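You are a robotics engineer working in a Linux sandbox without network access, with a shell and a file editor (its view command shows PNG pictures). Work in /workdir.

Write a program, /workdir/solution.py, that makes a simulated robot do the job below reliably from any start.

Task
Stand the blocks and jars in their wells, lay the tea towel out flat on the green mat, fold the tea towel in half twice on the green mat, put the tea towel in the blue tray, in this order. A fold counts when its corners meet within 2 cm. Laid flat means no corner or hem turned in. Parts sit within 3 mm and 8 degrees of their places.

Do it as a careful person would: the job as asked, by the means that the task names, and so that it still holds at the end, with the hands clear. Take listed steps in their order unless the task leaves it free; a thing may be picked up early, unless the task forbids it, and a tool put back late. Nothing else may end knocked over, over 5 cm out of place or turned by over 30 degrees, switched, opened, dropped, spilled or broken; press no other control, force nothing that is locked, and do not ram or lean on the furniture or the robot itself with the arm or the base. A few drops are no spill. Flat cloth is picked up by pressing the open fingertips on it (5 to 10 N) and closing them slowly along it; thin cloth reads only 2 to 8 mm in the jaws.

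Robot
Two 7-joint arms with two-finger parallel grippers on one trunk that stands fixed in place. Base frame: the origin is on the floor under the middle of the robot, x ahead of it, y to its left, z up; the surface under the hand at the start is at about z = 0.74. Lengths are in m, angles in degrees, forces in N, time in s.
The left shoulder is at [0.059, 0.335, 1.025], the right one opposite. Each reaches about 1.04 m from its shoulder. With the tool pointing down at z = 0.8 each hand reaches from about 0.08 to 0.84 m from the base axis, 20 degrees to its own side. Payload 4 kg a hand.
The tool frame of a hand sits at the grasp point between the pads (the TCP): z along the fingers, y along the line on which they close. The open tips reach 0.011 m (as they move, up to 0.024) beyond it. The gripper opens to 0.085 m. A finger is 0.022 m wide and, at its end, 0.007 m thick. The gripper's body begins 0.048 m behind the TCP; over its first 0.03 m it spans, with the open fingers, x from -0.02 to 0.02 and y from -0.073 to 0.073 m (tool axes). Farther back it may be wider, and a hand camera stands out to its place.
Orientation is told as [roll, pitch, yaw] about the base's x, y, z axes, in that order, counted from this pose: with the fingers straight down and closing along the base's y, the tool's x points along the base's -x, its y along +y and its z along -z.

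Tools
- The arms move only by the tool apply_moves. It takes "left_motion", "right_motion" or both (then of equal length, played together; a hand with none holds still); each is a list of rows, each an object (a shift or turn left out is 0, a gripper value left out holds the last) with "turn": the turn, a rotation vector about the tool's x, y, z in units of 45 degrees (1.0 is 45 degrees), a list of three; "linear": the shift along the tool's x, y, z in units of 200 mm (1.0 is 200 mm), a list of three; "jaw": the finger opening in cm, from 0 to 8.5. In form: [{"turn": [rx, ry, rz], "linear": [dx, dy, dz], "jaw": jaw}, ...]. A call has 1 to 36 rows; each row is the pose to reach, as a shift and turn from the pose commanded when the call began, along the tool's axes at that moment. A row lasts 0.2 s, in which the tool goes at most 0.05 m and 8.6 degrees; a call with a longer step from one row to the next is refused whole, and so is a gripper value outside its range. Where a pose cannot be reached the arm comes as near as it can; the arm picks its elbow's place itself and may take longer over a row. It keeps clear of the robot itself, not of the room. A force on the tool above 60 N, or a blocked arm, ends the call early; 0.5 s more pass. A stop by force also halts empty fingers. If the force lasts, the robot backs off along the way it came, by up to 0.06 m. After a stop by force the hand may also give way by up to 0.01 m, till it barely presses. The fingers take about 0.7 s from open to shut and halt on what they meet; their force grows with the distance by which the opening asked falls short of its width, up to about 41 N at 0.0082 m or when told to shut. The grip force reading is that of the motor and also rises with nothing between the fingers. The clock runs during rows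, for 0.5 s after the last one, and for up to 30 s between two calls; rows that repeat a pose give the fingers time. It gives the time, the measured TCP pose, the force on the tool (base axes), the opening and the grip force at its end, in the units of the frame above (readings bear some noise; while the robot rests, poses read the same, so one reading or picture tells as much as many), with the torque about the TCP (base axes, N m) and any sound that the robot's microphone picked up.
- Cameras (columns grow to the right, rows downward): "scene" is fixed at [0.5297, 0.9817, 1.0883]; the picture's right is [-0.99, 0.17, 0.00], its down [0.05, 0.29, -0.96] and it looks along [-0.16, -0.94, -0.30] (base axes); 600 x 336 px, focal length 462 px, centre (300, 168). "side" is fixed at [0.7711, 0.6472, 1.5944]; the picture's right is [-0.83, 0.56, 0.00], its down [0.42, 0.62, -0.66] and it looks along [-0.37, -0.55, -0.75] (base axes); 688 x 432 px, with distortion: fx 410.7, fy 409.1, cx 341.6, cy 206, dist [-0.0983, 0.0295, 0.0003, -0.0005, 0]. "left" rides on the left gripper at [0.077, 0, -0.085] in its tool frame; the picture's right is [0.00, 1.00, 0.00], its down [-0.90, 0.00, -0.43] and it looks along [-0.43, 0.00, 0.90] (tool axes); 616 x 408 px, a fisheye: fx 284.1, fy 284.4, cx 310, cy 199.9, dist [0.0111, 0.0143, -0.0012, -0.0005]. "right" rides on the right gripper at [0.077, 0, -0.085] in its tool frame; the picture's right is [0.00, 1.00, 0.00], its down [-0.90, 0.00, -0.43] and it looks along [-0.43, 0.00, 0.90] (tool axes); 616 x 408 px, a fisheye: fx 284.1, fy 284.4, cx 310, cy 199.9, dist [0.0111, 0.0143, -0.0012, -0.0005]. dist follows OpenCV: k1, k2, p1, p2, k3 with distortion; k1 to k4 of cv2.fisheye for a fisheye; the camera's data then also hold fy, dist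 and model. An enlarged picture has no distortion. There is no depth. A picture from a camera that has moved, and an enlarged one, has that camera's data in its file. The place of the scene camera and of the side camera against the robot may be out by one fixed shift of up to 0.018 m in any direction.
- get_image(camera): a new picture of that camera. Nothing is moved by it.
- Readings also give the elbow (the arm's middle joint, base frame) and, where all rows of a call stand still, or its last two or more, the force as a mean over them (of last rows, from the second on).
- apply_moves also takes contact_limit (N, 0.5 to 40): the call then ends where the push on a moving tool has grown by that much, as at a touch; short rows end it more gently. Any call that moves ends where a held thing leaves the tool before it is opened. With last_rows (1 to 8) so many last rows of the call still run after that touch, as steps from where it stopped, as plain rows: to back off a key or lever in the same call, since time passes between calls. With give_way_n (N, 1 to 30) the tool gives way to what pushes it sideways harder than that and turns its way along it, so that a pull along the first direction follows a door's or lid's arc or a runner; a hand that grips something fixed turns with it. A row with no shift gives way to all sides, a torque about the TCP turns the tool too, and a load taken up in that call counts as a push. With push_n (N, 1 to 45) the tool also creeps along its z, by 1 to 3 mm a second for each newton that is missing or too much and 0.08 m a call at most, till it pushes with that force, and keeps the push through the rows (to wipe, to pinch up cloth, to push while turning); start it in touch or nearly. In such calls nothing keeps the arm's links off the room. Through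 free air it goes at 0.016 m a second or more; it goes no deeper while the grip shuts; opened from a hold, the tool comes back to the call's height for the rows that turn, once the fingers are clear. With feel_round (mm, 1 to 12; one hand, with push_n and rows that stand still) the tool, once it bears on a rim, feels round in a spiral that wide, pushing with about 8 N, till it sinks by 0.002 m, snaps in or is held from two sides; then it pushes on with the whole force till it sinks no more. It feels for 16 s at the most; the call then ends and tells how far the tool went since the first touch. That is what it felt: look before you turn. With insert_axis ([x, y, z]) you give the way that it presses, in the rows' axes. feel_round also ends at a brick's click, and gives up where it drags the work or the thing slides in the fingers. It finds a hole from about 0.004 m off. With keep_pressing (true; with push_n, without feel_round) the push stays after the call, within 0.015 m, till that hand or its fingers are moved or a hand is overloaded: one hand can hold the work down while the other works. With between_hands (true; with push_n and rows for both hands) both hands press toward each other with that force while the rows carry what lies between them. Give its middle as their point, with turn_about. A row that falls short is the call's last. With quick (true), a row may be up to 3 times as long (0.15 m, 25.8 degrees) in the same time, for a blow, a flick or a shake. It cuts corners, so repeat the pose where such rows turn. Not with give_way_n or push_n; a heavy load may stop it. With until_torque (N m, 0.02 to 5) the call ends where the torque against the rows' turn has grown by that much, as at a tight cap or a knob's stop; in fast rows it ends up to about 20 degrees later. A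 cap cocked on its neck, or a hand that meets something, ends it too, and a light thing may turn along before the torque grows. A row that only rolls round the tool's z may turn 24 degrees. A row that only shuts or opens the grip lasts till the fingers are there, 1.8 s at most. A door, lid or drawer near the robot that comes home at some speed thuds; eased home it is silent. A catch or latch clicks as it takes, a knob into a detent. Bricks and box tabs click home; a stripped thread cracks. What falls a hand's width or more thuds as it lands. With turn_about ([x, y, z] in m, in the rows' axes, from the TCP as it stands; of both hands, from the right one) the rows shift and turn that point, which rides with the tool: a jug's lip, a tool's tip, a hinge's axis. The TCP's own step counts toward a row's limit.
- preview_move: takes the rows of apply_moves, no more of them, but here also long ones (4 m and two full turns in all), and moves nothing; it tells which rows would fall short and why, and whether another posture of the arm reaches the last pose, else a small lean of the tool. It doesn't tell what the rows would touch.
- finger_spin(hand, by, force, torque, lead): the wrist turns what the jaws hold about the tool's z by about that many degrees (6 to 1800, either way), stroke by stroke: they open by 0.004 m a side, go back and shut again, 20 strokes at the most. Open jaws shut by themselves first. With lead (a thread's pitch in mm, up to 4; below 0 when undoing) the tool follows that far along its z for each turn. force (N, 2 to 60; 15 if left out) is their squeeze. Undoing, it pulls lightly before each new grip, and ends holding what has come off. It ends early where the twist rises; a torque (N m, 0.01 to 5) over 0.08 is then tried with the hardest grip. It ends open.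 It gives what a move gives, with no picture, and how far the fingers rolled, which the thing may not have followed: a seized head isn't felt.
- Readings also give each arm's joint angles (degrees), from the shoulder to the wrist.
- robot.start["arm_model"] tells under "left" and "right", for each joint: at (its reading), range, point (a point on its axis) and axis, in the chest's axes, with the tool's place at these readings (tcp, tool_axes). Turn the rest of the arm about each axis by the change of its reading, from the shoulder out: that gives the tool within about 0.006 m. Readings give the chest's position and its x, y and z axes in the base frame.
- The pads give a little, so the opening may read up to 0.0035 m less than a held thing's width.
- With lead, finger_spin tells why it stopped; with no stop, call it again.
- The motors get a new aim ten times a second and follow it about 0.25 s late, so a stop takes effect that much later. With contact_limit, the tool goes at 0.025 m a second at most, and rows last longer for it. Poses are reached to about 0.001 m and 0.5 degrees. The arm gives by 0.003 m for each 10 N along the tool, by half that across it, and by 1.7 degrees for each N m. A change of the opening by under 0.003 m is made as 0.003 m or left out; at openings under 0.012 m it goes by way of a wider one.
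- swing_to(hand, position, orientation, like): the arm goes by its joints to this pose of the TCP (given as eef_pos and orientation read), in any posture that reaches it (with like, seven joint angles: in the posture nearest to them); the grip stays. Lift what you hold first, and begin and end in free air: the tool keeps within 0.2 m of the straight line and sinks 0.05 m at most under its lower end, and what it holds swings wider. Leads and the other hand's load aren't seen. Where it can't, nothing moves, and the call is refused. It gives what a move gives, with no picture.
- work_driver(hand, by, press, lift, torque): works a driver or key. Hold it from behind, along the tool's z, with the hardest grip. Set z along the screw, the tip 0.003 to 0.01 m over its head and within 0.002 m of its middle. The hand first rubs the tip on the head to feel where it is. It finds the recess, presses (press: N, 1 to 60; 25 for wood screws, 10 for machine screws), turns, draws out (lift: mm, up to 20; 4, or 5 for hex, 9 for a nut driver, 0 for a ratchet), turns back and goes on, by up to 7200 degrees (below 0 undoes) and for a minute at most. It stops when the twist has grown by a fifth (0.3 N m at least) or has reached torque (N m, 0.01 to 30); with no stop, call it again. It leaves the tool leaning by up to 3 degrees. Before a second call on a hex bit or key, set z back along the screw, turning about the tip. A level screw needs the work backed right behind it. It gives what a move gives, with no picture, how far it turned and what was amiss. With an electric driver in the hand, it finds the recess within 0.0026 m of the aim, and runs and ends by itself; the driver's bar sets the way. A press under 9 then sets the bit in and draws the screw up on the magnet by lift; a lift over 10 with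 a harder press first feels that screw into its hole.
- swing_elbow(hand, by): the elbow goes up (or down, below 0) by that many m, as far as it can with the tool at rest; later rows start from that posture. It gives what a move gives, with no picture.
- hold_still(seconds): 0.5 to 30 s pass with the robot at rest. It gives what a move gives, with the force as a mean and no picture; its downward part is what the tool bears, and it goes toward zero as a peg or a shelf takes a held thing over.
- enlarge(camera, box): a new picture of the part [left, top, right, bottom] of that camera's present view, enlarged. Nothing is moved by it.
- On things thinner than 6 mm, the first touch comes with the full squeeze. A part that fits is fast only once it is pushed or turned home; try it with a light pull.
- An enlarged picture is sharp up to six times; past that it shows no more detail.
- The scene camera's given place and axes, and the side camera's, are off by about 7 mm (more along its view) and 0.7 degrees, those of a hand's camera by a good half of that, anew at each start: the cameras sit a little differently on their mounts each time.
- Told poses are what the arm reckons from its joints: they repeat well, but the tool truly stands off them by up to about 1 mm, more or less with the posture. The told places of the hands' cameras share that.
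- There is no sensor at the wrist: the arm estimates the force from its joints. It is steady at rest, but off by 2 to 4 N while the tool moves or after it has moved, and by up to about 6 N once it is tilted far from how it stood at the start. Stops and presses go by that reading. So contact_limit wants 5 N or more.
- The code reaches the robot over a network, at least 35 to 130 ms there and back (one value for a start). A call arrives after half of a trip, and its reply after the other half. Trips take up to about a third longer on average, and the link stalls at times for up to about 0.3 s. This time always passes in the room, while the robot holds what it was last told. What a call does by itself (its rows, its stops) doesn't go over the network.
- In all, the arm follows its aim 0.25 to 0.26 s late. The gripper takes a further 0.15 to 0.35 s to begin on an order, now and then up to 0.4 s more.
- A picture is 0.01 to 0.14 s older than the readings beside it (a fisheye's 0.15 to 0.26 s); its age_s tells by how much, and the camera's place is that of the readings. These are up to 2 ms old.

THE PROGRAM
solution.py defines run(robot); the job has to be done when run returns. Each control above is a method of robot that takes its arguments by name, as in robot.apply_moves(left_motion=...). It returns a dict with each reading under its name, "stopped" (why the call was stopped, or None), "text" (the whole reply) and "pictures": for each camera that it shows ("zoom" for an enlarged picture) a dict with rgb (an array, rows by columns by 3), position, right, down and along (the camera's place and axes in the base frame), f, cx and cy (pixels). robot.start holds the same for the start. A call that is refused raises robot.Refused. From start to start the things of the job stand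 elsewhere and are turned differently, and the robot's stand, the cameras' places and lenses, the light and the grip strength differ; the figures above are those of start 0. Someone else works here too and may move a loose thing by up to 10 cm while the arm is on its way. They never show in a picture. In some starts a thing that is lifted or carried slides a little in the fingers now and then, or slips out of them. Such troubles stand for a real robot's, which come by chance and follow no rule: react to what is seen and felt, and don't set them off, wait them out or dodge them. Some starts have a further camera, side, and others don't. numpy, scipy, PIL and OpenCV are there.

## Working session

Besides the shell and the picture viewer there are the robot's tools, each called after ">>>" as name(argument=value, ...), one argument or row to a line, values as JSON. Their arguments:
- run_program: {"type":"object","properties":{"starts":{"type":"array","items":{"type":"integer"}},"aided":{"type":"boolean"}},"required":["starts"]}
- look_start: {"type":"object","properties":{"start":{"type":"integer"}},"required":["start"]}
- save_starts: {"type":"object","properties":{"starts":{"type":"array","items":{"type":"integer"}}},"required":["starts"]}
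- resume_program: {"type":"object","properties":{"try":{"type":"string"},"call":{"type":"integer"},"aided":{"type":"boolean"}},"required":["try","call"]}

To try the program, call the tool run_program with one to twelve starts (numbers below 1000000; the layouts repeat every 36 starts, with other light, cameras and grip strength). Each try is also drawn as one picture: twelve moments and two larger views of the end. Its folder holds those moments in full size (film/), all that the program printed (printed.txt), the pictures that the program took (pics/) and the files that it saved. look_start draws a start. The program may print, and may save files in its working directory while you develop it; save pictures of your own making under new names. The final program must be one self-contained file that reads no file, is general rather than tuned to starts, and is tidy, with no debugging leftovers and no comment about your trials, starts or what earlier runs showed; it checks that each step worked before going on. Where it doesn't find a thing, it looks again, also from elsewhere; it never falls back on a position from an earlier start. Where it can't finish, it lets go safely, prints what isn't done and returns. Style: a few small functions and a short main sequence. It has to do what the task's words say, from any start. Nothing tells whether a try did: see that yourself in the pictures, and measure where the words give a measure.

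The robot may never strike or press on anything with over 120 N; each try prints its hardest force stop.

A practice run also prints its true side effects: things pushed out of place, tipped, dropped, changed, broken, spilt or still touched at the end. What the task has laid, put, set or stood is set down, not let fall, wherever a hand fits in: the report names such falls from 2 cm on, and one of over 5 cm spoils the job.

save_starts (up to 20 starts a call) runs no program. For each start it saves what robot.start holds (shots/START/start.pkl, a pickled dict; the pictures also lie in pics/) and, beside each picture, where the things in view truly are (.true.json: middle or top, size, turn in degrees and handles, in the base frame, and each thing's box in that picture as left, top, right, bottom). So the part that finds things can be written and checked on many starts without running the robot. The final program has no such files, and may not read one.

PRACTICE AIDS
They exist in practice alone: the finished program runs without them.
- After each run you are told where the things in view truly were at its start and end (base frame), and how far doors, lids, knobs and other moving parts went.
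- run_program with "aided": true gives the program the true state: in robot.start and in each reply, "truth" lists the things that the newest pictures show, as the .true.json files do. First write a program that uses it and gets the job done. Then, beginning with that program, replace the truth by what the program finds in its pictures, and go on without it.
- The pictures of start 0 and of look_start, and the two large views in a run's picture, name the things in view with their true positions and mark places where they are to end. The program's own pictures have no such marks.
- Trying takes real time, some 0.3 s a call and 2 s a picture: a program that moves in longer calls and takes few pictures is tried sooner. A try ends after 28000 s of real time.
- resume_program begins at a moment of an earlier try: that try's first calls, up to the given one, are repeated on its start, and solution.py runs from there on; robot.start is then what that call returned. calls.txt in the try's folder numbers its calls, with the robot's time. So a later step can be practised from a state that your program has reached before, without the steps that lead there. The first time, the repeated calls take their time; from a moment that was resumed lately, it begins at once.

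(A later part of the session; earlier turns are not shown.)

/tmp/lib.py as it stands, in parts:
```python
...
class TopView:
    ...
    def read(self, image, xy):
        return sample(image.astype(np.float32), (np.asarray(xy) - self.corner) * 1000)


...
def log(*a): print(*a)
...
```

>>> run_program(
  starts=[148,179,145,161,168,171,175,162,157,146,173,165],
  aided=true,
)

```text
start 148: the program ran to its end; ended at 1089 s after 518 calls; force stops 0; side effects: none; picture: runs/065_start148/film.png
truly, at the start (base frame, m): round printing block middle [0.394, 0.331, 0.769], turned -90.0 degrees; square printing block middle [0.242, 0.48, 0.769], turned -112.0 degrees; oblong printing block middle [0.373, 0.395, 0.769], turned -82.0 degrees; three-sided printing block middle [0.273, 0.334, 0.769], turned -85.0 degrees; six-sided printing block middle [0.386, 0.456, 0.769], turned -7.0 degrees; ink jar middle [0.348, 0.268, 0.752], turned -177.0 degrees; ink jar middle [0.324, 0.442, 0.77], turned 127.0 degrees; tea towel middle [0.469, 0.083, 0.76], its own corners [[0.474, -0.05, 0.741], [0.528, 0.093, 0.742], [0.4, 0.171, 0.741], [0.475, 0.005, 0.781]], 23% lying open; green mat top [0.403, 0.02, 0.74], turned -90.0 degrees; linen tray top [0.345, -0.342, 0.744], turned -94.0 degrees; printing block holder middle [0.498, 0.395, 0.758], turned -90.0 degrees; printing set board middle [0.413, 0.395, 0.748], turned -90.0 degrees; blue tray middle [0.345, -0.342, 0.755], turned -94.0 degrees
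truly, at the end (base frame, m): round printing block middle [0.45, 0.447, 0.775], turned -56.0 degrees; square printing block middle [0.45, 0.395, 0.775], turned -179.0 degrees; oblong printing block middle [0.457, 0.343, 0.775], turned -90.0 degrees; three-sided printing block middle [0.501, 0.44, 0.775], turned -91.0 degrees; six-sided printing block middle [0.5, 0.387, 0.775], turned 30.0 degrees; ink jar middle [0.549, 0.36, 0.776], turned -102.0 degrees; ink jar middle [0.549, 0.425, 0.776], turned 106.0 degrees; tea towel middle [0.353, -0.321, 0.748], its own corners [[0.31, -0.209, 0.751], [0.283, -0.207, 0.752], [0.28, -0.209, 0.75], [0.281, -0.208, 0.748]], 26% lying open; green mat top [0.403, 0.02, 0.74], turned -90.0 degrees; linen tray top [0.345, -0.342, 0.744], turned -94.0 degrees; printing block holder middle [0.498, 0.395, 0.758], turned -90.0 degrees; printing set board middle [0.413, 0.395, 0.748], turned -90.0 degrees; blue tray middle [0.345, -0.342, 0.755], turned -94.0 degrees
Trying again: the round block does not go into its well.
Trying again: the round block does not go into its well.
Trying again: the six-sided block has moved.

start 179: the program ran to its end; ended at 1004 s after 454 calls; force stops 0; side effects: none; picture: runs/065_start179/film.png
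truly, at the start (base frame, m): round printing block middle [0.368, 0.385, 0.769], turned -90.0 degrees; square printing block middle [0.254, 0.523, 0.769], turned 44.0 degrees; oblong printing block middle [0.373, 0.445, 0.769], turned -82.0 degrees; three-sided printing block middle [0.26, 0.367, 0.769], turned -54.0 degrees; six-sided printing block middle [0.346, 0.531, 0.769], turned -37.0 degrees; ink jar middle [0.318, 0.445, 0.77], turned -90.0 degrees; ink jar middle [0.265, 0.445, 0.77], turned -90.0 degrees; tea towel middle [0.393, 0.086, 0.759], its own corners [[0.43, -0.038, 0.741], [0.459, 0.116, 0.741], [0.321, 0.171, 0.741], [0.36, -0.006, 0.744]], 27% lying open; green mat top [0.403, 0.07, 0.74], turned -90.0 degrees; linen tray top [0.337, -0.287, 0.744], turned -92.0 degrees; printing set board middle [0.413, 0.445, 0.748], turned -90.0 degrees; printing block holder middle [0.498, 0.445, 0.758], turned -90.0 degrees
truly, at the end (base frame, m): round printing block middle [0.45, 0.497, 0.775], turned -81.0 degrees; square printing block middle [0.45, 0.445, 0.775], turned 0.0 degrees; oblong printing block middle [0.457, 0.393, 0.775], turned -90.0 degrees; three-sided printing block middle [0.501, 0.489, 0.775], turned -90.0 degrees; six-sided printing block middle [0.5, 0.437, 0.775], turned -30.0 degrees; ink jar middle [0.549, 0.475, 0.776], turned -94.0 degrees; ink jar middle [0.549, 0.41, 0.776], turned -119.0 degrees; tea towel middle [0.347, -0.27, 0.75], its own corners [[0.276, -0.174, 0.756], [0.272, -0.162, 0.75], [0.273, -0.158, 0.746], [0.286, -0.153, 0.745]], 25% lying open; green mat top [0.403, 0.07, 0.74], turned -90.0 degrees; linen tray top [0.337, -0.287, 0.744], turned -92.0 degrees; printing block holder middle [0.498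, 0.445, 0.758], turned -90.0 degrees; printing set board middle [0.413, 0.445, 0.748], turned -90.0 degrees; blue tray middle [0.337, -0.287, 0.755], turned -92.0 degrees
Trying again: the round block does not go into its well.
Trying again: the three-sided block does not go into its well.
Trying again: the three-sided block does not go into its well.

start 145: the program ran to its end; ended at 768 s after 351 calls; force stops 0; side effects: none; picture: runs/065_start145/film.png
truly, at the start (base frame, m): round printing block middle [0.368, 0.435, 0.769], turned -90.0 degrees; square printing block middle [0.223, 0.579, 0.764], turned 111.0 degrees; oblong printing block middle [0.315, 0.454, 0.769], turned -106.0 degrees; three-sided printing block middle [0.251, 0.422, 0.769], turned 173.0 degrees; six-sided printing block middle [0.335, 0.606, 0.764], turned -56.0 degrees; ink jar middle [0.349, 0.543, 0.77], turned -133.0 degrees; ink jar middle [0.272, 0.51, 0.77], turned 5.0 degrees; tea towel middle [0.428, 0.127, 0.759], its own corners [[0.486, -0.002, 0.741], [0.491, 0.15, 0.742], [0.338, 0.189, 0.741], [0.368, 0.06, 0.745]], 25% lying open; green mat top [0.403, 0.12, 0.74], turned -90.0 degrees; linen tray top [0.331, -0.222, 0.744], turned -93.0 degrees; printing block holder middle [0.498, 0.495, 0.758], turned -90.0 degrees; printing set board middle [0.413, 0.495, 0.748], turned -90.0 degrees; blue tray middle [0.331, -0.222, 0.755], turned -93.0 degrees
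truly, at the end (base frame, m): round printing block middle [0.449, 0.547, 0.775], turned -78.0 degrees; square printing block middle [0.449, 0.495, 0.775], turned 0.0 degrees; oblong printing block middle [0.456, 0.443, 0.775], turned -90.0 degrees; three-sided printing block middle [0.493, 0.535, 0.775], turned 150.0 degrees; six-sided printing block middle [0.5, 0.487, 0.775], turned -90.0 degrees; ink jar middle [0.548, 0.525, 0.776], turned -142.0 degrees; ink jar middle [0.548, 0.461, 0.776], turned -6.0 degrees; tea towel middle [0.334, -0.216, 0.748], its own corners [[0.268, -0.107, 0.755], [0.262, -0.11, 0.76], [0.255, -0.109, 0.747], [0.269, -0.104, 0.748]], 25% lying open; green mat top [0.403, 0.12, 0.74], turned -90.0 degrees; linen tray top [0.331, -0.222, 0.744], turned -93.0 degrees; printing block holder middle [0.498, 0.495, 0.758], turned -90.0 degrees; printing set board middle [0.413, 0.495, 0.748], turned -90.0 degrees; blue tray middle [0.331, -0.222, 0.755], turned -93.0 degrees

start 161: the program ran to its end; ended at 899 s after 422 calls; force stops 0; side effects: none; picture: runs/065_start161/film.png
truly, at the start (base frame, m): round printing block middle [0.368, 0.435, 0.769], turned -90.0 degrees; square printing block middle [0.281, 0.608, 0.764], turned -23.0 degrees; oblong printing block middle [0.373, 0.495, 0.769], turned -82.0 degrees; three-sided printing block middle [0.282, 0.442, 0.769], turned -40.0 degrees; six-sided printing block middle [0.309, 0.545, 0.769], turned 17.0 degrees; ink jar middle [0.318, 0.495, 0.77], turned -90.0 degrees; ink jar middle [0.265, 0.495, 0.77], turned -90.0 degrees; tea towel middle [0.387, 0.173, 0.761], its own corners [[0.442, 0.039, 0.741], [0.441, 0.197, 0.741], [0.3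, 0.243, 0.741], [0.38, 0.101, 0.799]], 22% lying open; green mat top [0.403, 0.12, 0.74], turned -90.0 degrees; linen tray top [0.354, -0.228, 0.744], turned -90.0 degrees; printing block holder middle [0.498, 0.495, 0.758], turned -90.0 degrees; printing set board middle [0.413, 0.495, 0.748], turned -90.0 degrees; blue tray middle [0.354, -0.228, 0.755], turned -90.0 degrees
truly, at the end (base frame, m): round printing block middle [0.451, 0.547, 0.775], turned -79.0 degrees; square printing block middle [0.45, 0.495, 0.775], turned -91.0 degrees; oblong printing block middle [0.456, 0.443, 0.775], turned -91.0 degrees; three-sided printing block middle [0.501, 0.54, 0.775], turned -89.0 degrees; six-sided printing block middle [0.501, 0.487, 0.775], turned -31.0 degrees; ink jar middle [0.549, 0.525, 0.776], turned -121.0 degrees; ink jar middle [0.549, 0.461, 0.776], turned -125.0 degrees; tea towel middle [0.362, -0.206, 0.748], its own corners [[0.288, -0.108, 0.757], [0.287, -0.095, 0.754], [0.284, -0.095, 0.748], [0.294, -0.094, 0.745]], 26% lying open; green mat top [0.403, 0.12, 0.74], turned -90.0 degrees; linen tray top [0.354, -0.228, 0.744], turned -90.0 degrees; printing block holder middle [0.498, 0.495, 0.758], turned -90.0 degrees; printing set board middle [0.413, 0.495, 0.748], turned -90.0 degrees; blue tray middle [0.354, -0.228, 0.755], turned -90.0 degrees
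Trying again: the six-sided block does not go into its well.
Trying again: the three-sided block does not go into its well.

start 168: the program ran to its end; ended at 1001 s after 479 calls; force stops 0; side effects: none; picture: runs/065_start168/film.png
truly, at the start (base frame, m): round printing block middle [0.41, 0.315, 0.769], turned -2.0 degrees; square printing block middle [0.329, 0.479, 0.769], turned -110.0 degrees; oblong printing block middle [0.429, 0.386, 0.769], turned 52.0 degrees; three-sided printing block middle [0.332, 0.342, 0.769], turned -40.0 degrees; six-sided printing block middle [0.392, 0.477, 0.769], turned -164.0 degrees; ink jar middle [0.368, 0.395, 0.77], turned -90.0 degrees; ink jar middle [0.315, 0.395, 0.77], turned -90.0 degrees; tea towel middle [0.462, 0.071, 0.76], its own corners [[0.507, -0.053, 0.741], [0.529, 0.08, 0.742], [0.367, 0.16, 0.741], [0.391, -0.005, 0.741]], 23% lying open; green mat top [0.453, 0.02, 0.74], turned -90.0 degrees; linen tray top [0.391, -0.378, 0.744], turned -95.0 degrees; printing block holder middle [0.548, 0.395, 0.758], turned -90.0 degrees; printing set board middle [0.463, 0.395, 0.748], turned -90.0 degrees; blue tray middle [0.391, -0.378, 0.755], turned -95.0 degrees
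truly, at the end (base frame, m): round printing block middle [0.501, 0.447, 0.775], turned 12.0 degrees; square printing block middle [0.501, 0.395, 0.775], turned -90.0 degrees; oblong printing block middle [0.506, 0.343, 0.775], turned 90.0 degrees; three-sided printing block middle [0.544, 0.445, 0.775], turned 30.0 degrees; six-sided printing block middle [0.55, 0.388, 0.775], turned 150.0 degrees; ink jar middle [0.599, 0.425, 0.776], turned -101.0 degrees; ink jar middle [0.598, 0.359, 0.776], turned -111.0 degrees; tea towel middle [0.398, -0.371, 0.749], its own corners [[0.335, -0.265, 0.754], [0.328, -0.261, 0.751], [0.325, -0.262, 0.747], [0.354, -0.258, 0.756]], 26% lying open; green mat top [0.453, 0.02, 0.74], turned -90.0 degrees; linen tray top [0.391, -0.378, 0.744], turned -95.0 degrees; printing set board middle [0.463, 0.395, 0.748], turned -90.0 degrees; printing block holder middle [0.548, 0.395, 0.758], turned -90.0 degrees; blue tray middle [0.391, -0.378, 0.755], turned -95.0 degrees

start 171: the program ran to its end; ended at 975 s after 457 calls; force stops 1, the hardest at 60 N; side effects: none; picture: runs/065_start171/film.png
truly, at the start (base frame, m): round printing block middle [0.406, 0.449, 0.769], turned -77.0 degrees; square printing block middle [0.357, 0.58, 0.769], turned -54.0 degrees; oblong printing block middle [0.423, 0.495, 0.769], turned -82.0 degrees; three-sided printing block middle [0.334, 0.443, 0.769], turned 160.0 degrees; six-sided printing block middle [0.423, 0.579, 0.769], turned 79.0 degrees; ink jar middle [0.368, 0.495, 0.77], turned -90.0 degrees; ink jar middle [0.299, 0.51, 0.77], turned -29.0 degrees; tea towel middle [0.512, 0.173, 0.759], its own corners [[0.504, 0.032, 0.741], [0.576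, 0.155, 0.742], [0.461, 0.269, 0.741], [0.418, 0.153, 0.741]], 27% lying open; green mat top [0.453, 0.12, 0.74], turned -90.0 degrees; linen tray top [0.39, -0.283, 0.744], turned -84.0 degrees; printing set board middle [0.463, 0.495, 0.748], turned -90.0 degrees; printing block holder middle [0.548, 0.495, 0.758], turned -90.0 degrees; blue tray middle [0.39, -0.283, 0.755], turned -84.0 degrees
truly, at the end (base frame, m): round printing block middle [0.5, 0.548, 0.775], turned -80.0 degrees; square printing block middle [0.5, 0.496, 0.775], turned -90.0 degrees; oblong printing block middle [0.507, 0.443, 0.775], turned -89.0 degrees; three-sided printing block middle [0.542, 0.536, 0.775], turned 151.0 degrees; six-sided printing block middle [0.55, 0.487, 0.775], turned 90.0 degrees; ink jar middle [0.599, 0.461, 0.776], turned -102.0 degrees; ink jar middle [0.599, 0.526, 0.776], turned -37.0 degrees; tea towel middle [0.397, -0.26, 0.749], its own corners [[0.306, -0.165, 0.747], [0.307, -0.166, 0.749], [0.305, -0.165, 0.752], [0.324, -0.16, 0.756]], 25% lying open; green mat top [0.453, 0.12, 0.74], turned -90.0 degrees; linen tray top [0.39, -0.283, 0.744], turned -84.0 degrees; printing set board middle [0.463, 0.495, 0.748], turned -90.0 degrees; printing block holder middle [0.548, 0.496, 0.758], turned -90.0 degrees; blue tray middle [0.39, -0.283, 0.755], turned -84.0 degrees
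Trying again: the arm did not arrive (stopped in row 2 (left hand): the force on the tool passed its limit at 60 N (the readings are from after the stop); the commanded pose is now the measured one).

start 175: the program ran to its end; ended at 1012 s after 464 calls; force stops 0; side effects: none; picture: runs/065_start175/film.png
truly, at the start (base frame, m): round printing block middle [0.479, 0.285, 0.764], turned -117.0 degrees; square printing block middle [0.408, 0.48, 0.769], turned 104.0 degrees; oblong printing block middle [0.34, 0.289, 0.766], turned 0.0 degrees; three-sided printing block middle [0.359, 0.418, 0.769], turned 88.0 degrees; six-sided printing block middle [0.462, 0.35, 0.769], turned -180.0 degrees; ink jar middle [0.497, 0.488, 0.77], turned -93.0 degrees; ink jar middle [0.484, 0.445, 0.77], turned -108.0 degrees; tea towel middle [0.475, 0.081, 0.759], its own corners [[0.497, -0.048, 0.741], [0.532, 0.113, 0.741], [0.402, 0.175, 0.741], [0.437, 0.01, 0.742]], 26% lying open; green mat top [0.503, 0.02, 0.74], turned -90.0 degrees; linen tray top [0.433, -0.408, 0.744], turned -87.0 degrees; printing set board middle [0.513, 0.395, 0.748], turned -90.0 degrees; printing block holder middle [0.598, 0.395, 0.758], turned -90.0 degrees; blue tray middle [0.433, -0.408, 0.755], turned -87.0 degrees
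truly, at the end (base frame, m): round printing block middle [0.55, 0.447, 0.775], turned -83.0 degrees; square printing block middle [0.55, 0.396, 0.775], turned 90.0 degrees; oblong printing block middle [0.555, 0.343, 0.775], turned 90.0 degrees; three-sided printing block middle [0.591, 0.446, 0.775], turned 31.0 degrees; six-sided printing block middle [0.6, 0.388, 0.775], turned -151.0 degrees; ink jar middle [0.648, 0.425, 0.776], turned 155.0 degrees; ink jar middle [0.648, 0.36, 0.776], turned -124.0 degrees; tea towel middle [0.443, -0.401, 0.75], its own corners [[0.371, -0.3, 0.757], [0.361, -0.304, 0.757], [0.355, -0.303, 0.753], [0.354, -0.3, 0.747]], 24% lying open; green mat top [0.503, 0.02, 0.74], turned -90.0 degrees; linen tray top [0.433, -0.408, 0.744], turned -87.0 degrees; printing set board middle [0.513, 0.395, 0.748], turned -90.0 degrees; blue tray middle [0.433, -0.408, 0.755], turned -87.0 degrees; printing block holder middle [0.598, 0.395, 0.758], turned -90.0 degrees
Trying again: a part is not where it was seen.

start 162: the program ran to its end; ended at 802 s after 359 calls; force stops 0; side effects: none; picture: runs/065_start162/film.png
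truly, at the start (base frame, m): round printing block middle [0.488, 0.503, 0.769], turned -69.0 degrees; square printing block middle [0.343, 0.528, 0.769], turned -13.0 degrees; oblong printing block middle [0.473, 0.445, 0.769], turned -82.0 degrees; three-sided printing block middle [0.356, 0.394, 0.769], turned -141.0 degrees; six-sided printing block middle [0.412, 0.525, 0.769], turned 98.0 degrees; ink jar middle [0.418, 0.445, 0.77], turned -90.0 degrees; ink jar middle [0.365, 0.445, 0.77], turned -90.0 degrees; tea towel middle [0.559, 0.137, 0.761], its own corners [[0.6, 0.008, 0.741], [0.614, 0.161, 0.741], [0.466, 0.215, 0.741], [0.486, 0.079, 0.741]], 22% lying open; green mat top [0.503, 0.07, 0.74], turned -90.0 degrees; linen tray top [0.44, -0.357, 0.744], turned -92.0 degrees; printing set board middle [0.513, 0.445, 0.748], turned -90.0 degrees; printing block holder middle [0.598, 0.445, 0.758], turned -90.0 degrees; blue tray middle [0.44, -0.357, 0.755], turned -92.0 degrees
truly, at the end (base frame, m): round printing block middle [0.55, 0.497, 0.775], turned -63.0 degrees; square printing block middle [0.55, 0.444, 0.775], turned 0.0 degrees; oblong printing block middle [0.556, 0.393, 0.775], turned -90.0 degrees; three-sided printing block middle [0.601, 0.49, 0.775], turned -90.0 degrees; six-sided printing block middle [0.601, 0.437, 0.775], turned 90.0 degrees; ink jar middle [0.649, 0.474, 0.776], turned -107.0 degrees; ink jar middle [0.649, 0.41, 0.776], turned -86.0 degrees; tea towel middle [0.449, -0.353, 0.748], its own corners [[0.383, -0.254, 0.75], [0.376, -0.249, 0.757], [0.367, -0.245, 0.747], [0.375, -0.242, 0.745]], 26% lying open; green mat top [0.503, 0.07, 0.74], turned -90.0 degrees; linen tray top [0.44, -0.357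, 0.744], turned -92.0 degrees; printing set board middle [0.513, 0.445, 0.748], turned -90.0 degrees; printing block holder middle [0.598, 0.445, 0.758], turned -90.0 degrees; blue tray middle [0.44, -0.357, 0.755], turned -92.0 degrees
Trying again: the ink jar has moved.

start 157: the program ran to its end; ended at 1413 s after 646 calls; force stops 0; side effects: none; picture: runs/065_start157/film.png
truly, at the start (base frame, m): round printing block middle [0.468, 0.435, 0.769], turned -90.0 degrees; square printing block middle [0.378, 0.557, 0.769], turned -70.0 degrees; oblong printing block middle [0.473, 0.495, 0.769], turned -82.0 degrees; three-sided printing block middle [0.357, 0.422, 0.769], turned 108.0 degrees; six-sided printing block middle [0.45, 0.583, 0.769], turned 59.0 degrees; ink jar middle [0.418, 0.495, 0.77], turned -90.0 degrees; ink jar middle [0.365, 0.495, 0.77], turned -90.0 degrees; tea towel middle [0.472, 0.168, 0.759], its own corners [[0.498, 0.028, 0.741], [0.531, 0.187, 0.741], [0.402, 0.264, 0.741], [0.405, 0.152, 0.741]], 26% lying open; green mat top [0.503, 0.12, 0.74], turned -90.0 degrees; linen tray top [0.436, -0.293, 0.744], turned -87.0 degrees; printing set board middle [0.513, 0.495, 0.748], turned -90.0 degrees; printing block holder middle [0.598, 0.495, 0.758], turned -90.0 degrees
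truly, at the end (base frame, m): round printing block middle [0.549, 0.548, 0.775], turned -78.0 degrees; square printing block middle [0.55, 0.496, 0.775], turned -90.0 degrees; oblong printing block middle [0.555, 0.444, 0.775], turned -90.0 degrees; three-sided printing block middle [0.592, 0.535, 0.775], turned 151.0 degrees; six-sided printing block middle [0.6, 0.488, 0.775], turned 30.0 degrees; ink jar middle [0.648, 0.526, 0.776], turned -101.0 degrees; ink jar middle [0.649, 0.461, 0.776], turned -169.0 degrees; tea towel middle [0.506, 0.124, 0.741], its own corners [[0.661, -0.104, 0.741], [0.647, 0.337, 0.741], [0.347, 0.349, 0.742], [0.346, -0.102, 0.746]], 99% lying open; green mat top [0.503, 0.12, 0.74], turned -90.0 degrees; linen tray top [0.436, -0.293, 0.744], turned -87.0 degrees; printing set board middle [0.513, 0.495, 0.748], turned -90.0 degrees; blue tray middle [0.436, -0.293, 0.755], turned -87.0 degrees; printing block holder middle [0.598, 0.496, 0.758], turned -90.0 degrees; purple t-shirt middle [0.51, -0.78, 0.762], its own corners (two of the hem, then the upper outer ends) [[0.46, -0.803, 0.743], [0.514, -0.774, 0.742], [0.543, -0.842, 0.741], [0.466, -0.665, 0.741]], the middle of its top edge [0.556, -0.745, 0.742], 22% lying open
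Trying again: the square block has moved.
Trying again: a part is not where it was seen.
Trying again: the arm did not arrive (stopped in row 7 (left hand): the held thing left the tool; the commanded pose is now the measured one).
Trying again: a part is not where it was seen.
Trying again: the three-sided block does not go into its well.
Trying again: the square block does not go into its well.

start 146: the program ran to its end; ended at 924 s after 413 calls; force stops 0; side effects: none; picture: runs/065_start146/film.png
truly, at the start (base frame, m): round printing block middle [0.525, 0.304, 0.769], turned 104.0 degrees; square printing block middle [0.399, 0.502, 0.766], turned -121.0 degrees; oblong printing block middle [0.523, 0.395, 0.769], turned -82.0 degrees; three-sided printing block middle [0.452, 0.338, 0.769], turned 39.0 degrees; six-sided printing block middle [0.492, 0.505, 0.765], turned -72.0 degrees; ink jar middle [0.546, 0.44, 0.77], turned -177.0 degrees; ink jar middle [0.415, 0.395, 0.77], turned -90.0 degrees; tea towel middle [0.536, 0.034, 0.762], its own corners [[0.577, -0.088, 0.741], [0.58, 0.077, 0.741], [0.445, 0.108, 0.741], [0.5, -0.067, 0.741]], 23% lying open; green mat top [0.553, 0.02, 0.74], turned -90.0 degrees; linen tray top [0.486, -0.36, 0.744], turned -94.0 degrees; printing set board middle [0.563, 0.395, 0.748], turned -90.0 degrees; printing block holder middle [0.648, 0.395, 0.758], turned -90.0 degrees
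truly, at the end (base frame, m): round printing block middle [0.6, 0.447, 0.775], turned 124.0 degrees; square printing block middle [0.599, 0.396, 0.775], turned 179.0 degrees; oblong printing block middle [0.605, 0.343, 0.775], turned -91.0 degrees; three-sided printing block middle [0.643, 0.446, 0.775], turned 30.0 degrees; six-sided printing block middle [0.65, 0.387, 0.775], turned -89.0 degrees; ink jar middle [0.698, 0.426, 0.776], turned 177.0 degrees; ink jar middle [0.698, 0.359, 0.776], turned -110.0 degrees; tea towel middle [0.51, -0.333, 0.748], its own corners [[0.436, -0.221, 0.746], [0.443, -0.217, 0.745], [0.498, -0.231, 0.753], [0.439, -0.223, 0.751]], 26% lying open; green mat top [0.553, 0.02, 0.74], turned -90.0 degrees; linen tray top [0.498, -0.349, 0.744], turned -95.0 degrees; printing set board middle [0.563, 0.395, 0.748], turned -90.0 degrees; blue tray middle [0.498, -0.349, 0.755], turned -95.0 degrees; printing block holder middle [0.648, 0.395, 0.758], turned -90.0 degrees
Trying again: the arm did not arrive (stopped in row 3 (right hand): the held thing left the tool; the commanded pose is now the measured one).

start 173: the program ran to its end; ended at 783 s after 364 calls; force stops 0; side effects: none; picture: runs/065_start173/film.png
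truly, at the start (base frame, m): round printing block middle [0.518, 0.435, 0.769], turned -90.0 degrees; square printing block middle [0.376, 0.544, 0.765], turned -20.0 degrees; oblong printing block middle [0.513, 0.543, 0.769], turned 30.0 degrees; three-sided printing block middle [0.425, 0.404, 0.769], turned -152.0 degrees; six-sided printing block middle [0.459, 0.547, 0.769], turned 63.0 degrees; ink jar middle [0.43, 0.625, 0.752], turned -1.0 degrees; ink jar middle [0.415, 0.495, 0.77], turned -90.0 degrees; tea towel middle [0.61, 0.122, 0.761], its own corners [[0.632, -0.011, 0.741], [0.678, 0.134, 0.741], [0.537, 0.196, 0.741], [0.602, 0.039, 0.784]], 25% lying open; green mat top [0.553, 0.12, 0.74], turned -90.0 degrees; linen tray top [0.479, -0.332, 0.744], turned -90.0 degrees; printing set board middle [0.563, 0.495, 0.748], turned -90.0 degrees; printing block holder middle [0.648, 0.495, 0.758], turned -90.0 degrees
truly, at the end (base frame, m): round printing block middle [0.6, 0.547, 0.775], turned -77.0 degrees; square printing block middle [0.6, 0.496, 0.775], turned -91.0 degrees; oblong printing block middle [0.606, 0.444, 0.775], turned 91.0 degrees; three-sided printing block middle [0.65, 0.541, 0.775], turned -90.0 degrees; six-sided printing block middle [0.651, 0.487, 0.775], turned 30.0 degrees; ink jar middle [0.698, 0.46, 0.776], turned -59.0 degrees; ink jar middle [0.698, 0.526, 0.776], turned -105.0 degrees; tea towel middle [0.491, -0.315, 0.755], its own corners [[0.414, -0.232, 0.779], [0.407, -0.23, 0.775], [0.406, -0.228, 0.774], [0.438, -0.191, 0.743]], 25% lying open; green mat top [0.553, 0.12, 0.74], turned -90.0 degrees; linen tray top [0.477, -0.386, 0.744], turned -91.0 degrees; blue tray middle [0.477, -0.386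, 0.755], turned -91.0 degrees; printing set board middle [0.563, 0.495, 0.748], turned -90.0 degrees; printing block holder middle [0.648, 0.495, 0.758], turned -90.0 degrees; purple t-shirt middle [0.56, -0.78, 0.762], its own corners (two of the hem, then the upper outer ends) [[0.509, -0.803, 0.743], [0.564, -0.774, 0.742], [0.592, -0.842, 0.741], [0.516, -0.665, 0.741]], the middle of its top edge [0.605, -0.745, 0.742], 22% lying open

start 165: the program ran to its end; ended at 926 s after 422 calls; force stops 0; side effects: none; picture: runs/065_start165/film.png
truly, at the start (base frame, m): round printing block middle [0.568, 0.485, 0.769], turned -90.0 degrees; square printing block middle [0.512, 0.585, 0.769], turned 87.0 degrees; oblong printing block middle [0.573, 0.545, 0.769], turned -82.0 degrees; three-sided printing block middle [0.461, 0.44, 0.767], turned -54.0 degrees; six-sided printing block middle [0.575, 0.593, 0.769], turned 27.0 degrees; ink jar middle [0.495, 0.661, 0.752], turned -2.0 degrees; ink jar middle [0.45, 0.551, 0.77], turned 56.0 degrees; tea towel middle [0.679, 0.187, 0.76], its own corners [[0.734, 0.057, 0.741], [0.743, 0.19, 0.742], [0.584, 0.252, 0.741], [0.664, 0.104, 0.785]], 23% lying open; green mat top [0.603, 0.17, 0.74], turned -90.0 degrees; linen tray top [0.533, -0.201, 0.744], turned -90.0 degrees; printing set board middle [0.613, 0.545, 0.748], turned -90.0 degrees; printing block holder middle [0.698, 0.545, 0.758], turned -90.0 degrees; blue tray middle [0.533, -0.201, 0.755], turned -90.0 degrees
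truly, at the end (base frame, m): round printing block middle [0.651, 0.597, 0.775], turned -80.0 degrees; square printing block middle [0.651, 0.544, 0.775], turned 90.0 degrees; oblong printing block middle [0.657, 0.493, 0.775], turned -90.0 degrees; three-sided printing block middle [0.701, 0.591, 0.775], turned -90.0 degrees; six-sided printing block middle [0.701, 0.538, 0.775], turned -30.0 degrees; ink jar middle [0.749, 0.576, 0.776], turned -39.0 degrees; ink jar middle [0.749, 0.51, 0.776], turned 43.0 degrees; tea towel middle [0.534, -0.187, 0.748], its own corners [[0.45, -0.097, 0.762], [0.436, -0.099, 0.748], [0.436, -0.097, 0.745], [0.453, -0.083, 0.745]], 27% lying open; green mat top [0.603, 0.17, 0.74], turned -90.0 degrees; linen tray top [0.533, -0.201, 0.744], turned -90.0 degrees; printing set board middle [0.613, 0.545, 0.748], turned -90.0 degrees; blue tray middle [0.533, -0.201, 0.755], turned -90.0 degrees; printing block holder middle [0.699, 0.545, 0.758], turned -90.0 degrees
Trying again: the ink jar has moved.
Trying again: a part is not where it was seen.
```

```bash
cd /workdir; for R in runs/065_*; do echo "--- $R"; grep "^==" $R/log.txt | tr -d '=\n'; echo; grep "^REL checked\|^REL T\|^REL off\|^shape\|Trouble:\|Error\|^REL missed" $R/log.txt | sed 's/ w [0-9. ]*$//; s/REL //' | cut -c1-130; done
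```

```text
--- runs/065_start145
 PARTS pull slide slide None FLAT FOLD1 FOLD2 DONE
checked [[162 -3 2] [155 2 2] [-162 3 4] [-154 -1 2]] at [425, 177] spread 324
shape [7.4121, 14.6285] [1.0, 3.0, 7.0, 6.0] 1.0546
off [[14 4 22] [4 -2 16] [-13 1 4] [-5 -2 1]] at [277, 176] spread 33
checked [[6 1 10] [1 4 14] [-8 -2 3] [2 -4 1]] at [262, 173] spread 16
shape [10.3946, 9.5249] [5.0, 6.0, 9.0, 9.0] 1.0773
T pinched [[6 2 10] [1 4 14] [-8 -2 3] [2 -4 1]] at [261, 179] spread 16
T off [[4 0 14] [-2 -2 19] [-8 -2 6] [6 4 7]] at [264, -108] spread 15
shape [9.2269, 3.2345] [7.0, 15.0, 6.0, 4.0] 1.0047
--- runs/065_start146
 PARTS pull mishap pull slide slide None FLAT FOLD1 FOLD2 DONE
checked [[-159 2 1] [-157 -1 0] [159 -3 0] [156 3 0]] at [544, 94] spread 318
shape [5.0, 13.0] [1.0, 4.0, 6.0, 9.0] 1.0334
off [[-32 0 2] [-30 -3 0] [32 -1 7] [28 3 26]] at [410, 94] spread 65
checked [[-36 0 1] [-34 -2 0] [39 -2 7] [30 4 15]] at [414, 92] spread 75
shape [9.1121, 8.7318] [10.0, 1.0, 8.0, 7.0] 1.0527
T pinched [[-35 -1 1] [-33 -3 0] [39 0 7] [30 5 18]] at [410, 89] spread 74
T off [[-18 2 5] [-11 6 4] [44 -8 12] [-15 0 10]] at [454, -223] spread 63
shape [8.282, 2.9381] [10.0, 14.0, 7.0, 6.0] 1.0083
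--- runs/065_start148
 PARTS pull pull slide slide slide None FLAT FOLD1 FOLD2 DONE
checked [[159 -3 1] [157 3 0] [-159 3 5] [-158 -2 3]] at [426, 95] spread 318
shape [6.0, 13.9999] [7.0, 1.0, 1.0, 6.0] 1.0423
off [[19 -1 6] [-2 4 12] [-8 0 6] [-8 -4 3]] at [280, 98] spread 27
checked [[19 -1 6] [-3 4 8] [-8 0 5] [-7 -4 3]] at [280, 98] spread 27
shape [11.3635, 11.5528] [2.0, 10.0, 7.0, 5.0] 1.0772
T pinched [[20 0 6] [-4 4 8] [-8 0 5] [-8 -4 3]] at [284, 102] spread 28
T off [[22 -1 10] [-6 1 11] [-8 -1 9] [-8 0 7]] at [288, -208] spread 30
shape [18.216, 3.5584] [14.0, 21.0, 7.0, 6.0] 1.0209
--- runs/065_start157
 PARTS pull lay slide slide lay slide slide lay slide slide pull slide slide lay slide slide
<run_path>.Trouble: the towel does not lie flat
--- runs/065_start161
 PARTS pull slide slide None FLAT FOLD1 FOLD2 DONE
checked [[161 -3 0] [155 2 5] [-162 3 2] [-155 -2 0]] at [424, 170] spread 323
shape [7.8392, 12.5595] [1.0, 3.0, 6.0, 5.0] 1.0528
off [[16 1 22] [3 7 18] [-13 -2 2] [-5 -6 0]] at [274, 171] spread 35
checked [[10 2 13] [3 7 10] [-10 -3 2] [-2 -7 0]] at [271, 172] spread 23
shape [10.8131, 16.093] [5.0, 9.0, 11.0, 9.0] 1.0841
T pinched [[10 2 13] [3 7 10] [-10 -3 2] [-2 -7 0]] at [271, 175] spread 23
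T off [[0 -10 16] [-1 3 13] [-4 3 7] [6 4 4]] at [288, -98] spread 19
shape [7.6937, 5.227] [9.0, 10.0, 9.0, 6.0] 1.0165
--- runs/065_start162
 PARTS pull slide None FLAT FOLD1 FOLD2 DONE
checked [[162 -2 1] [154 4 0] [-162 0 1] [-155 -2 0]] at [492, 96] spread 324
shape [6.1254, 13.2873] [4.0, 1.0, 6.0, 8.0] 1.0462
off [[10 -9 17] [7 -3 13] [-11 6 1] [-5 5 0]] at [341, 91] spread 30
checked [[10 -9 6] [1 1 11] [-9 5 2] [-2 3 0]] at [339, 93] spread 24
shape [8.0, 9.0] [5.0, 8.0, 7.0, 4.0] 1.0569
T pinched [[10 -8 5] [1 1 11] [-9 5 2] [-2 3 0]] at [339, 93] spread 23
T off [[8 -6 9] [1 -2 16] [-8 2 6] [0 6 4]] at [375, -248] spread 19
shape [9.0, 6.0] [7.0, 10.0, 5.0, 6.0] 1.0422
--- runs/065_start165
 PARTS pull lay slide slide None FLAT FOLD1 FOLD2 DONE
checked [[157 -5 8] [157 4 10] [-162 4 2] [-152 -3 0]] at [594, 191] spread 319
shape [7.0, 14.0] [1.0, 3.0, 6.0, 7.0] 1.0384
off [[20 -1 21] [-6 6 5] [-11 1 1] [-2 -6 0]] at [442, 193] spread 37
checked [[16 4 13] [-5 4 5] [-11 -1 1] [-1 -8 0]] at [441, 195] spread 30
shape [8.0577, 10.7768] [4.0, 1.0, 9.0, 7.0] 1.0665
T pinched [[14 3 15] [-6 3 6] [-10 1 1] [0 -6 0]] at [436, 191] spread 28
T off [[6 -3 21] [-8 -5 7] [-8 -3 4] [9 11 4]] at [444, -94] spread 24
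shape [14.505, 5.4326] [12.0, 16.0, 9.0, 9.0] 1.0481
--- runs/065_start168
 PARTS pull lay lay slide slide slide lay slide slide None FLAT FOLD1 FOLD2 DONE
checked [[158 -3 0] [154 7 0] [-164 6 5] [-148 -11 8]] at [479, 91] spread 322
shape [5.0, 16.0] [1.0, 3.0, 9.0, 4.0] 1.0474
missed [[164 -16 0] [107 11 63] [-144 11 5] [-128 -6 8]] at [460, 86] spread 309
off [[158 -12 0] [152 -1 3] [-162 16 4] [-148 -2 8]] at [496, 91] spread 321
checked [[157 -13 0] [152 -2 2] [-162 16 4] [-147 -2 8]] at [496, 92] spread 320
shape [5.5823, 12.6431] [2.0, 3.0, 5.0, 6.0] 1.0364
off [[17 0 26] [-7 7 16] [-13 5 10] [3 -13 7]] at [345, 102] spread 34
checked [[7 1 12] [-4 8 5] [-9 5 1] [7 -15 2]] at [342, 104] spread 26
shape [8.7629, 11.2164] [2.0, 9.0, 8.0, 7.0] 1.0679
T pinched [[6 2 11] [-4 8 5] [-10 6 2] [7 -14 1]] at [340, 102] spread 26
T off [[0 -4 13] [-8 0 10] [-10 0 6] [18 4 15]] at [336, -262] spread 31
shape [17.5559, 15.7473] [4.0, 19.0, 11.0, 19.0] 1.0847
--- runs/065_start171
 PARTS mishap pull pull lay slide slide slide None FLAT FOLD1 FOLD2 DONE
checked [[-161 -2 1] [-154 2 1] [159 2 1] [156 -2 0]] at [473, 124] spread 320
shape [7.3757, 10.8125] [2.0, 2.0, 4.0, 10.0] 1.0426
off [[-12 -8 0] [-7 -2 2] [0 5 16] [20 6 25]] at [322, 124] spread 43
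checked [[-8 -8 0] [-4 -2 1] [-2 6 6] [16 4 9]] at [320, 124] spread 28
shape [7.5907, 13.069] [5.0, 3.0, 10.0, 7.0] 1.0493
T pinched [[-9 -8 0] [-5 -1 1] [-3 6 6] [16 4 9]] at [320, 127] spread 29
T off [[-4 -1 6] [-4 -2 8] [-6 -1 11] [14 4 15]] at [310, -164] spread 21
shape [9.5719, 6.2379] [7.0, 9.0, 17.0, 5.0] 1.02
--- runs/065_start173
 PARTS pull slide None FLAT FOLD1 FOLD2
checked [[161 -5 0] [156 -8 6] [-161 8 4] [-156 4 2]] at [554, 90] spread 322
shape [5.6642, 8.2563] [2.0, 17.0, 6.0, 2.0] 0.9995
off [[9 -1 12] [-2 0 6] [-6 2 4] [-2 -1 2]] at [401, 97] spread 17
checked [[8 -2 10] [-2 0 6] [-6 2 4] [0 -1 2]] at [402, 99] spread 15
shape [6.0191, 9.8062] [10.0, 6.0, 2.0, 4.0] 1.0271
T pinched [[8 -2 10] [-2 0 5] [-6 2 4] [0 -1 2]] at [402, 104] spread 15
T off [[-2 -12 38] [-9 -10 34] [-10 -8 33] [22 29 2]] at [416, -220] spread 60
<run_path>.Trouble: the towel does not lie folded in the tray
--- runs/065_start175
 PARTS pull lay lay lay pull slide None FLAT FOLD1 FOLD2 DONE
checked [[156 -2 0] [158 -16 5] [-153 10 11] [-162 8 2]] at [499, 86] spread 321
shape [4.9629, 8.9392] [1.0, 15.0, 5.0, 5.0] 1.0045
off [[14 2 18] [4 -4 15] [-6 3 7] [-12 0 2]] at [346, 95] spread 31
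checked [[13 2 11] [2 -4 12] [-4 2 6] [-10 0 2]] at [346, 98] spread 25
shape [6.7187, 7.2063] [2.0, 6.0, 3.0, 5.0] 1.0407
T pinched [[13 2 11] [2 -4 12] [-5 2 6] [-11 0 2]] at [346, 96] spread 26
T off [[11 2 16] [1 -2 16] [-5 -1 12] [-6 2 6]] at [360, -302] spread 20
shape [15.7893, 7.7634] [11.0, 12.0, 21.0, 3.0] 1.0273
--- runs/065_start179
 PARTS pull slide slide None FLAT FOLD1 FOLD2 DONE
checked [[164 -7 2] [154 3 2] [-164 3 2] [-153 0 0]] at [426, 111] spread 328
shape [7.4417, 13.0106] [2.0, 5.0, 9.0, 4.0] 1.0459
off [[12 -2 19] [-7 1 5] [-8 2 2] [2 -1 0]] at [270, 110] spread 27
checked [[5 -2 10] [-5 2 4] [-6 2 1] [5 -2 0]] at [269, 112] spread 15
shape [10.0683, 8.3915] [2.0, 10.0, 9.0, 6.0] 1.0617
T pinched [[6 -2 10] [-4 2 4] [-6 2 1] [4 -2 0]] at [268, 114] spread 15
T off [[-1 -12 15] [-5 0 9] [-4 4 5] [9 9 4]] at [277, -162] spread 26
shape [11.0508, -0.0969] [12.0, 20.0, 8.0, 7.0] 0.9727
```

```bash
cd /workdir; python3 - <<'E'
import glob,re,numpy as np
for R in sorted(glob.glob('runs/065_*'))+sorted(glob.glob('runs/044_*'))+sorted(glob.glob('runs/028_*')):
    L=open(R+'/log.txt').read()
    if '== FLAT' not in L: continue
    def tw(t): return np.array(eval(t.replace(' ',',')),float)
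    a=re.findall(r'TOWEL (\[\[.*?\]\])',L.split('== FLAT')[0]); b=re.findall(r'TOWEL (\[\[.*?\]\])',L.split('== FLAT')[1])
    if not a or not b: continue
    c=tw(a[-1]); d=tw(b[0])
    far=np.argsort(-c[:,0])[:2]; near=np.argsort(c[:,0])[:2]
    fl,fr=sorted(far,key=lambda i:-c[i,1]); nl,nr=sorted(near,key=lambda i:-c[i,1])
    u=(c[fl]+c[nl]-c[fr]-c[nr])[:2]; v=(c[fl]+c[fr]-c[nl]-c[nr])[:2]
    sh=np.degrees(np.arcsin(u@v/np.linalg.norm(u)/np.linalg.norm(v)))
    ax=(d[fr]-d[nr])[:2]; ax/=np.linalg.norm(ax); ay=np.array([-ax[1],ax[0]])
    f=(d[fl]-d[fr])[:2]; n=(d[nl]-d[nr])[:2]
    print(R[5:], 'fr',fr,'fl',fl,'shear %.1f mm'%(np.radians(sh)*456),'len %.0f %.0f'%(np.linalg.norm((c[fl]-c[fr])[:2]),np.linalg.norm((c[nl]-c[nr])[:2])),'wid %.0f %.0f'%(np.linalg.norm((c[fl]-c[nl])[:2]),np.linalg.norm((c[fr]-c[nr])[:2])),'z',(c[[fl,fr,nl,nr],2]-741).astype(int),'| dx %.0f %.0f fy %.0f ny %.0f'%(f@ax,n@ax,f@ay,n@ay))
E
grep -n "TRAY" runs/065_start173/log.txt runs/065_start146/log.txt; grep "^SEE\|^==" runs/065_start157/log.txt | cut -c1-120
```

```text
065_start145 fr 0 fl 1 shear -8.9 mm len 449 456 wid 318 315 z [1 0 2 0] | dx -7 -8 fy 5 ny 4
065_start146 fr 2 fl 3 shear -0.9 mm len 451 454 wid 314 313 z [1 5 0 7] | dx -3 -2 fy 6 ny 3
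065_start148 fr 0 fl 1 shear 1.5 mm len 451 451 wid 314 314 z [1 1 4 0] | dx -2 -1 fy 6 ny 5
065_start161 fr 0 fl 1 shear -6.5 mm len 452 457 wid 315 315 z [3 1 1 2] | dx -6 -7 fy 5 ny 5
065_start162 fr 0 fl 1 shear -6.2 mm len 456 456 wid 314 315 z [1 1 0 8] | dx -8 -7 fy 6 ny 2
065_start165 fr 0 fl 1 shear -8.3 mm len 452 447 wid 317 307 z [2 2 1 8] | dx -0 -10 fy 9 ny 7
065_start168 fr 0 fl 1 shear -5.0 mm len 451 453 wid 317 314 z [1 3 3 0] | dx -4 -16 fy 10 ny 17
065_start171 fr 3 fl 2 shear 3.0 mm len 454 451 wid 315 314 z [0 2 2 0] | dx 3 7 fy 3 ny 5
065_start173 fr 0 fl 1 shear -11.2 mm len 451 456 wid 315 315 z [5 0 2 0] | dx -5 -5 fy -3 ny 4
065_start175 fr 0 fl 1 shear -6.0 mm len 455 450 wid 310 313 z [4 0 7 0] | dx 2 9 fy -14 ny 2
065_start179 fr 0 fl 1 shear -4.8 mm len 451 457 wid 316 317 z [3 0 1 0] | dx -10 -11 fy 10 ny 3
044_start253 fr 0 fl 1 shear -6.0 mm len 455 452 wid 316 311 z [2 0 3 0] | dx 19 16 fy -35 ny 4
044_start261 fr 3 fl 2 shear 6.7 mm len 456 449 wid 316 315 z [0 2 1 0] | dx 5 4 fy 5 ny 3
044_start262 fr 0 fl 1 shear -3.2 mm len 456 449 wid 316 309 z [ 2  1  3 10] | dx -1 -1 fy 7 ny 3
044_start278 fr 0 fl 1 shear 3.2 mm len 454 455 wid 317 316 z [0 0 1 0] | dx 9 -21 fy -8 ny 51
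044_start281 fr 3 fl 2 shear 7.2 mm len 453 457 wid 317 317 z [0 0 0 0] | dx -4 -4 fy 5 ny -9
044_start283 fr 0 fl 1 shear -2.2 mm len 454 452 wid 310 314 z [6 0 0 0] | dx -2 0 fy 3 ny 11
044_start284 fr 0 fl 1 shear -5.5 mm len 446 455 wid 313 313 z [9 2 1 0] | dx -3 -10 fy 32 ny 37
044_start285 fr 0 fl 1 shear -12.8 mm len 454 448 wid 314 309 z [3 0 0 0] | dx 22 20 fy -26 ny 24
044_start287 fr 0 fl 1 shear -5.7 mm len 451 455 wid 315 316 z [3 0 4 0] | dx -7 -6 fy 5 ny 3
028_start109 fr 0 fl 1 shear -8.9 mm len 451 456 wid 315 316 z [1 0 0 0] | dx -10 -9 fy 5 ny -0
028_start115 fr 0 fl 1 shear -5.6 mm len 455 456 wid 316 314 z [0 1 0 0] | dx -4 -5 fy 4 ny 7
028_start125 fr 0 fl 1 shear -3.0 mm len 451 453 wid 313 312 z [6 0 0 0] | dx -6 -8 fy 7 ny -0
028_start139 fr 0 fl 1 shear -6.5 mm len 456 453 wid 313 316 z [0 0 2 0] | dx -10 -6 fy 5 ny 8
028_start140 fr 0 fl 1 shear 1.9 mm len 455 455 wid 315 312 z [0 0 0 0] | dx -4 -5 fy 7 ny 2
028_start141 fr 0 fl 1 shear -7.5 mm len 452 453 wid 316 314 z [6 0 0 0] | dx -7 -8 fy 3 ny 5
028_start143 fr 0 fl 1 shear -4.7 mm len 455 454 wid 315 314 z [4 1 0 0] | dx -8 -8 fy 1 ny 7
runs/065_start173/log.txt:288:TRAY [0.4764, -0.3313] 0.5209 0.2118 0.2764
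runs/065_start173/log.txt:442:TRAY [0.4775, -0.3325] 0.4341 0.212 0.2769
runs/065_start173/log.txt:461:TRAY [0.4754, -0.3859] -0.9167 0.2124 0.2765
runs/065_start146/log.txt:280:TRAY [0.4844, -0.3591] -3.9451 0.2149 0.2782
runs/065_start146/log.txt:510:TRAY [0.496, -0.348] -4.9697 0.2149 0.2782
runs/065_start146/log.txt:528:TRAY [0.4959, -0.348] -5.0424 0.2154 0.2783
== PARTS
SEE 334 area 0.26 tips [1.0, 0.95, 0.04, -0.88, -0.01, 0.45] motifs 4 hems [] 
SEE 345 area 0.40 tips [0.51, -0.69, -0.66] motifs 6 hems [] cut
SEE 362 area 0.57 tips [1.0, 1.15, 1.15, -0.57] motifs 8 hems [] cut
== pull
SEE 380 area 0.96 tips [1.15, -0.39, -0.1, 1.15] motifs 15 hems [(32, 425), (27, 447)] 
== lay
SEE 400 area 0.98 tips [1.15, 1.15, 1.15] motifs 15 hems [(4, 443), (29, 431)] 
== slide
SEE 414 area 0.99 tips [1.15, 1.15, 1.15, 0.03] motifs 15 hems [(3, 448), (21, 437)] 
== slide
SEE 428 area 1.00 tips [1.15, 1.15, 1.15, 0.51] motifs 15 hems [(2, 455), (20, 434)] 
== lay
SEE 448 area 1.00 tips [1.15, 1.15, 1.15, 0.52] motifs 15 hems [(2, 455), (20, 434)] 
== slide
SEE 462 area 1.00 tips [1.15, 1.15, 1.15, -0.26] motifs 15 hems [(3, 453), (18, 439)] 
== slide
SEE 476 area 1.00 tips [1.15, 1.15, 1.15, 0.52] motifs 15 hems [(3, 455), (18, 440)] 
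== lay
SEE 496 area 1.00 tips [1.15, 1.15, 1.15, 0.04] motifs 15 hems [(3, 454), (18, 438)] 
== slide
SEE 510 area 1.00 tips [1.15, 1.15, 1.15, 0.52] motifs 15 hems [(3, 454), (18, 439)] 
== slide
SEE 524 area 1.00 tips [1.15, 1.15, 1.15, -0.04] motifs 15 hems [(3, 453), (18, 440)] 
SEE 536 area 0.34 tips [0.5, 0.0, -1.22, -0.47] motifs 3 hems [] cut
SEE 552 area 0.54 tips [0.24, 1.15, 1.15, 0.36, 0.18] motifs 7 hems [] cut
== pull
SEE 570 area 0.99 tips [1.15, 1.15, 1.15] motifs 15 hems [(3, 455), (22, 433)] 
== slide
SEE 584 area 0.99 tips [1.15, 1.15, 1.15, -0.49] motifs 15 hems [(2, 452), (22, 439)] 
== slide
SEE 598 area 1.00 tips [1.15, 1.15, 1.15, 0.02] motifs 15 hems [(3, 451), (21, 441)] 
== lay
SEE 618 area 1.00 tips [1.15, 1.15, 1.15, 0.05] motifs 15 hems [(4, 454), (21, 437)] 
== slide
SEE 632 area 1.00 tips [1.15, 1.15, 1.15, -0.28] motifs 15 hems [(3, 452), (19, 439)] 
== slide
```

```bash
cd /workdir; python3 - <<'E'
import glob,cv2,numpy as np
rows=[]
for s in (148,165,171,146,145):
    fs=sorted(glob.glob('runs/065_start%d/s*.jpg'%s))[:4]
    rows.append(np.hstack([cv2.resize(cv2.imread(f),(460,257),interpolation=cv2.INTER_AREA) for f in fs]))
cv2.imwrite('v/m.png',np.vstack(rows))
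E
for s in 148 165 171 146 145; do grep "^REL pinched\|^REL down" runs/065_start$s/log.txt; done
```

```text
REL pinched [[137 -6 8] [142 -1 17] [-139 6 5] [-139 2 3]] at [411, 92] spread 281 w 9.0 2.7
REL down [[19 -4 19] [24 2 28] [-22 4 6] [-22 0 3]] at [294, 94] spread 52 w 9.0 2.7
REL pinched [[138 -7 1] [138 2 34] [-142 7 2] [-132 -1 0]] at [576, 188] spread 282 w 3.7 7.1
REL down [[25 -6 14] [24 4 47] [-29 4 1] [-20 -2 0]] at [460, 190] spread 70 w 3.1 5.3
REL pinched [[-142 -2 2] [-136 4 2] [137 3 3] [142 -4 0]] at [458, 120] spread 284 w 6.0 6.8
REL down [[-31 -6 4] [-26 -1 6] [21 8 14] [37 0 6]] at [341, 121] spread 68 w 3.2 6.0
REL pinched [[-139 2 1] [-137 0 0] [138 -4 1] [139 2 32]] at [526, 92] spread 280 w 3.1 9.2
REL down [[-28 1 2] [-26 -2 0] [27 -2 13] [26 3 44]] at [407, 93] spread 68 w 3.1 8.7
REL pinched [[139 2 2] [140 -6 12] [-143 4 4] [-135 1 2]] at [408, 173] spread 283 w 3.2 9.7
REL down [[22 5 14] [22 -3 24] [-26 0 4] [-18 -3 2]] at [290, 176] spread 52 w 3.2 8.7
```

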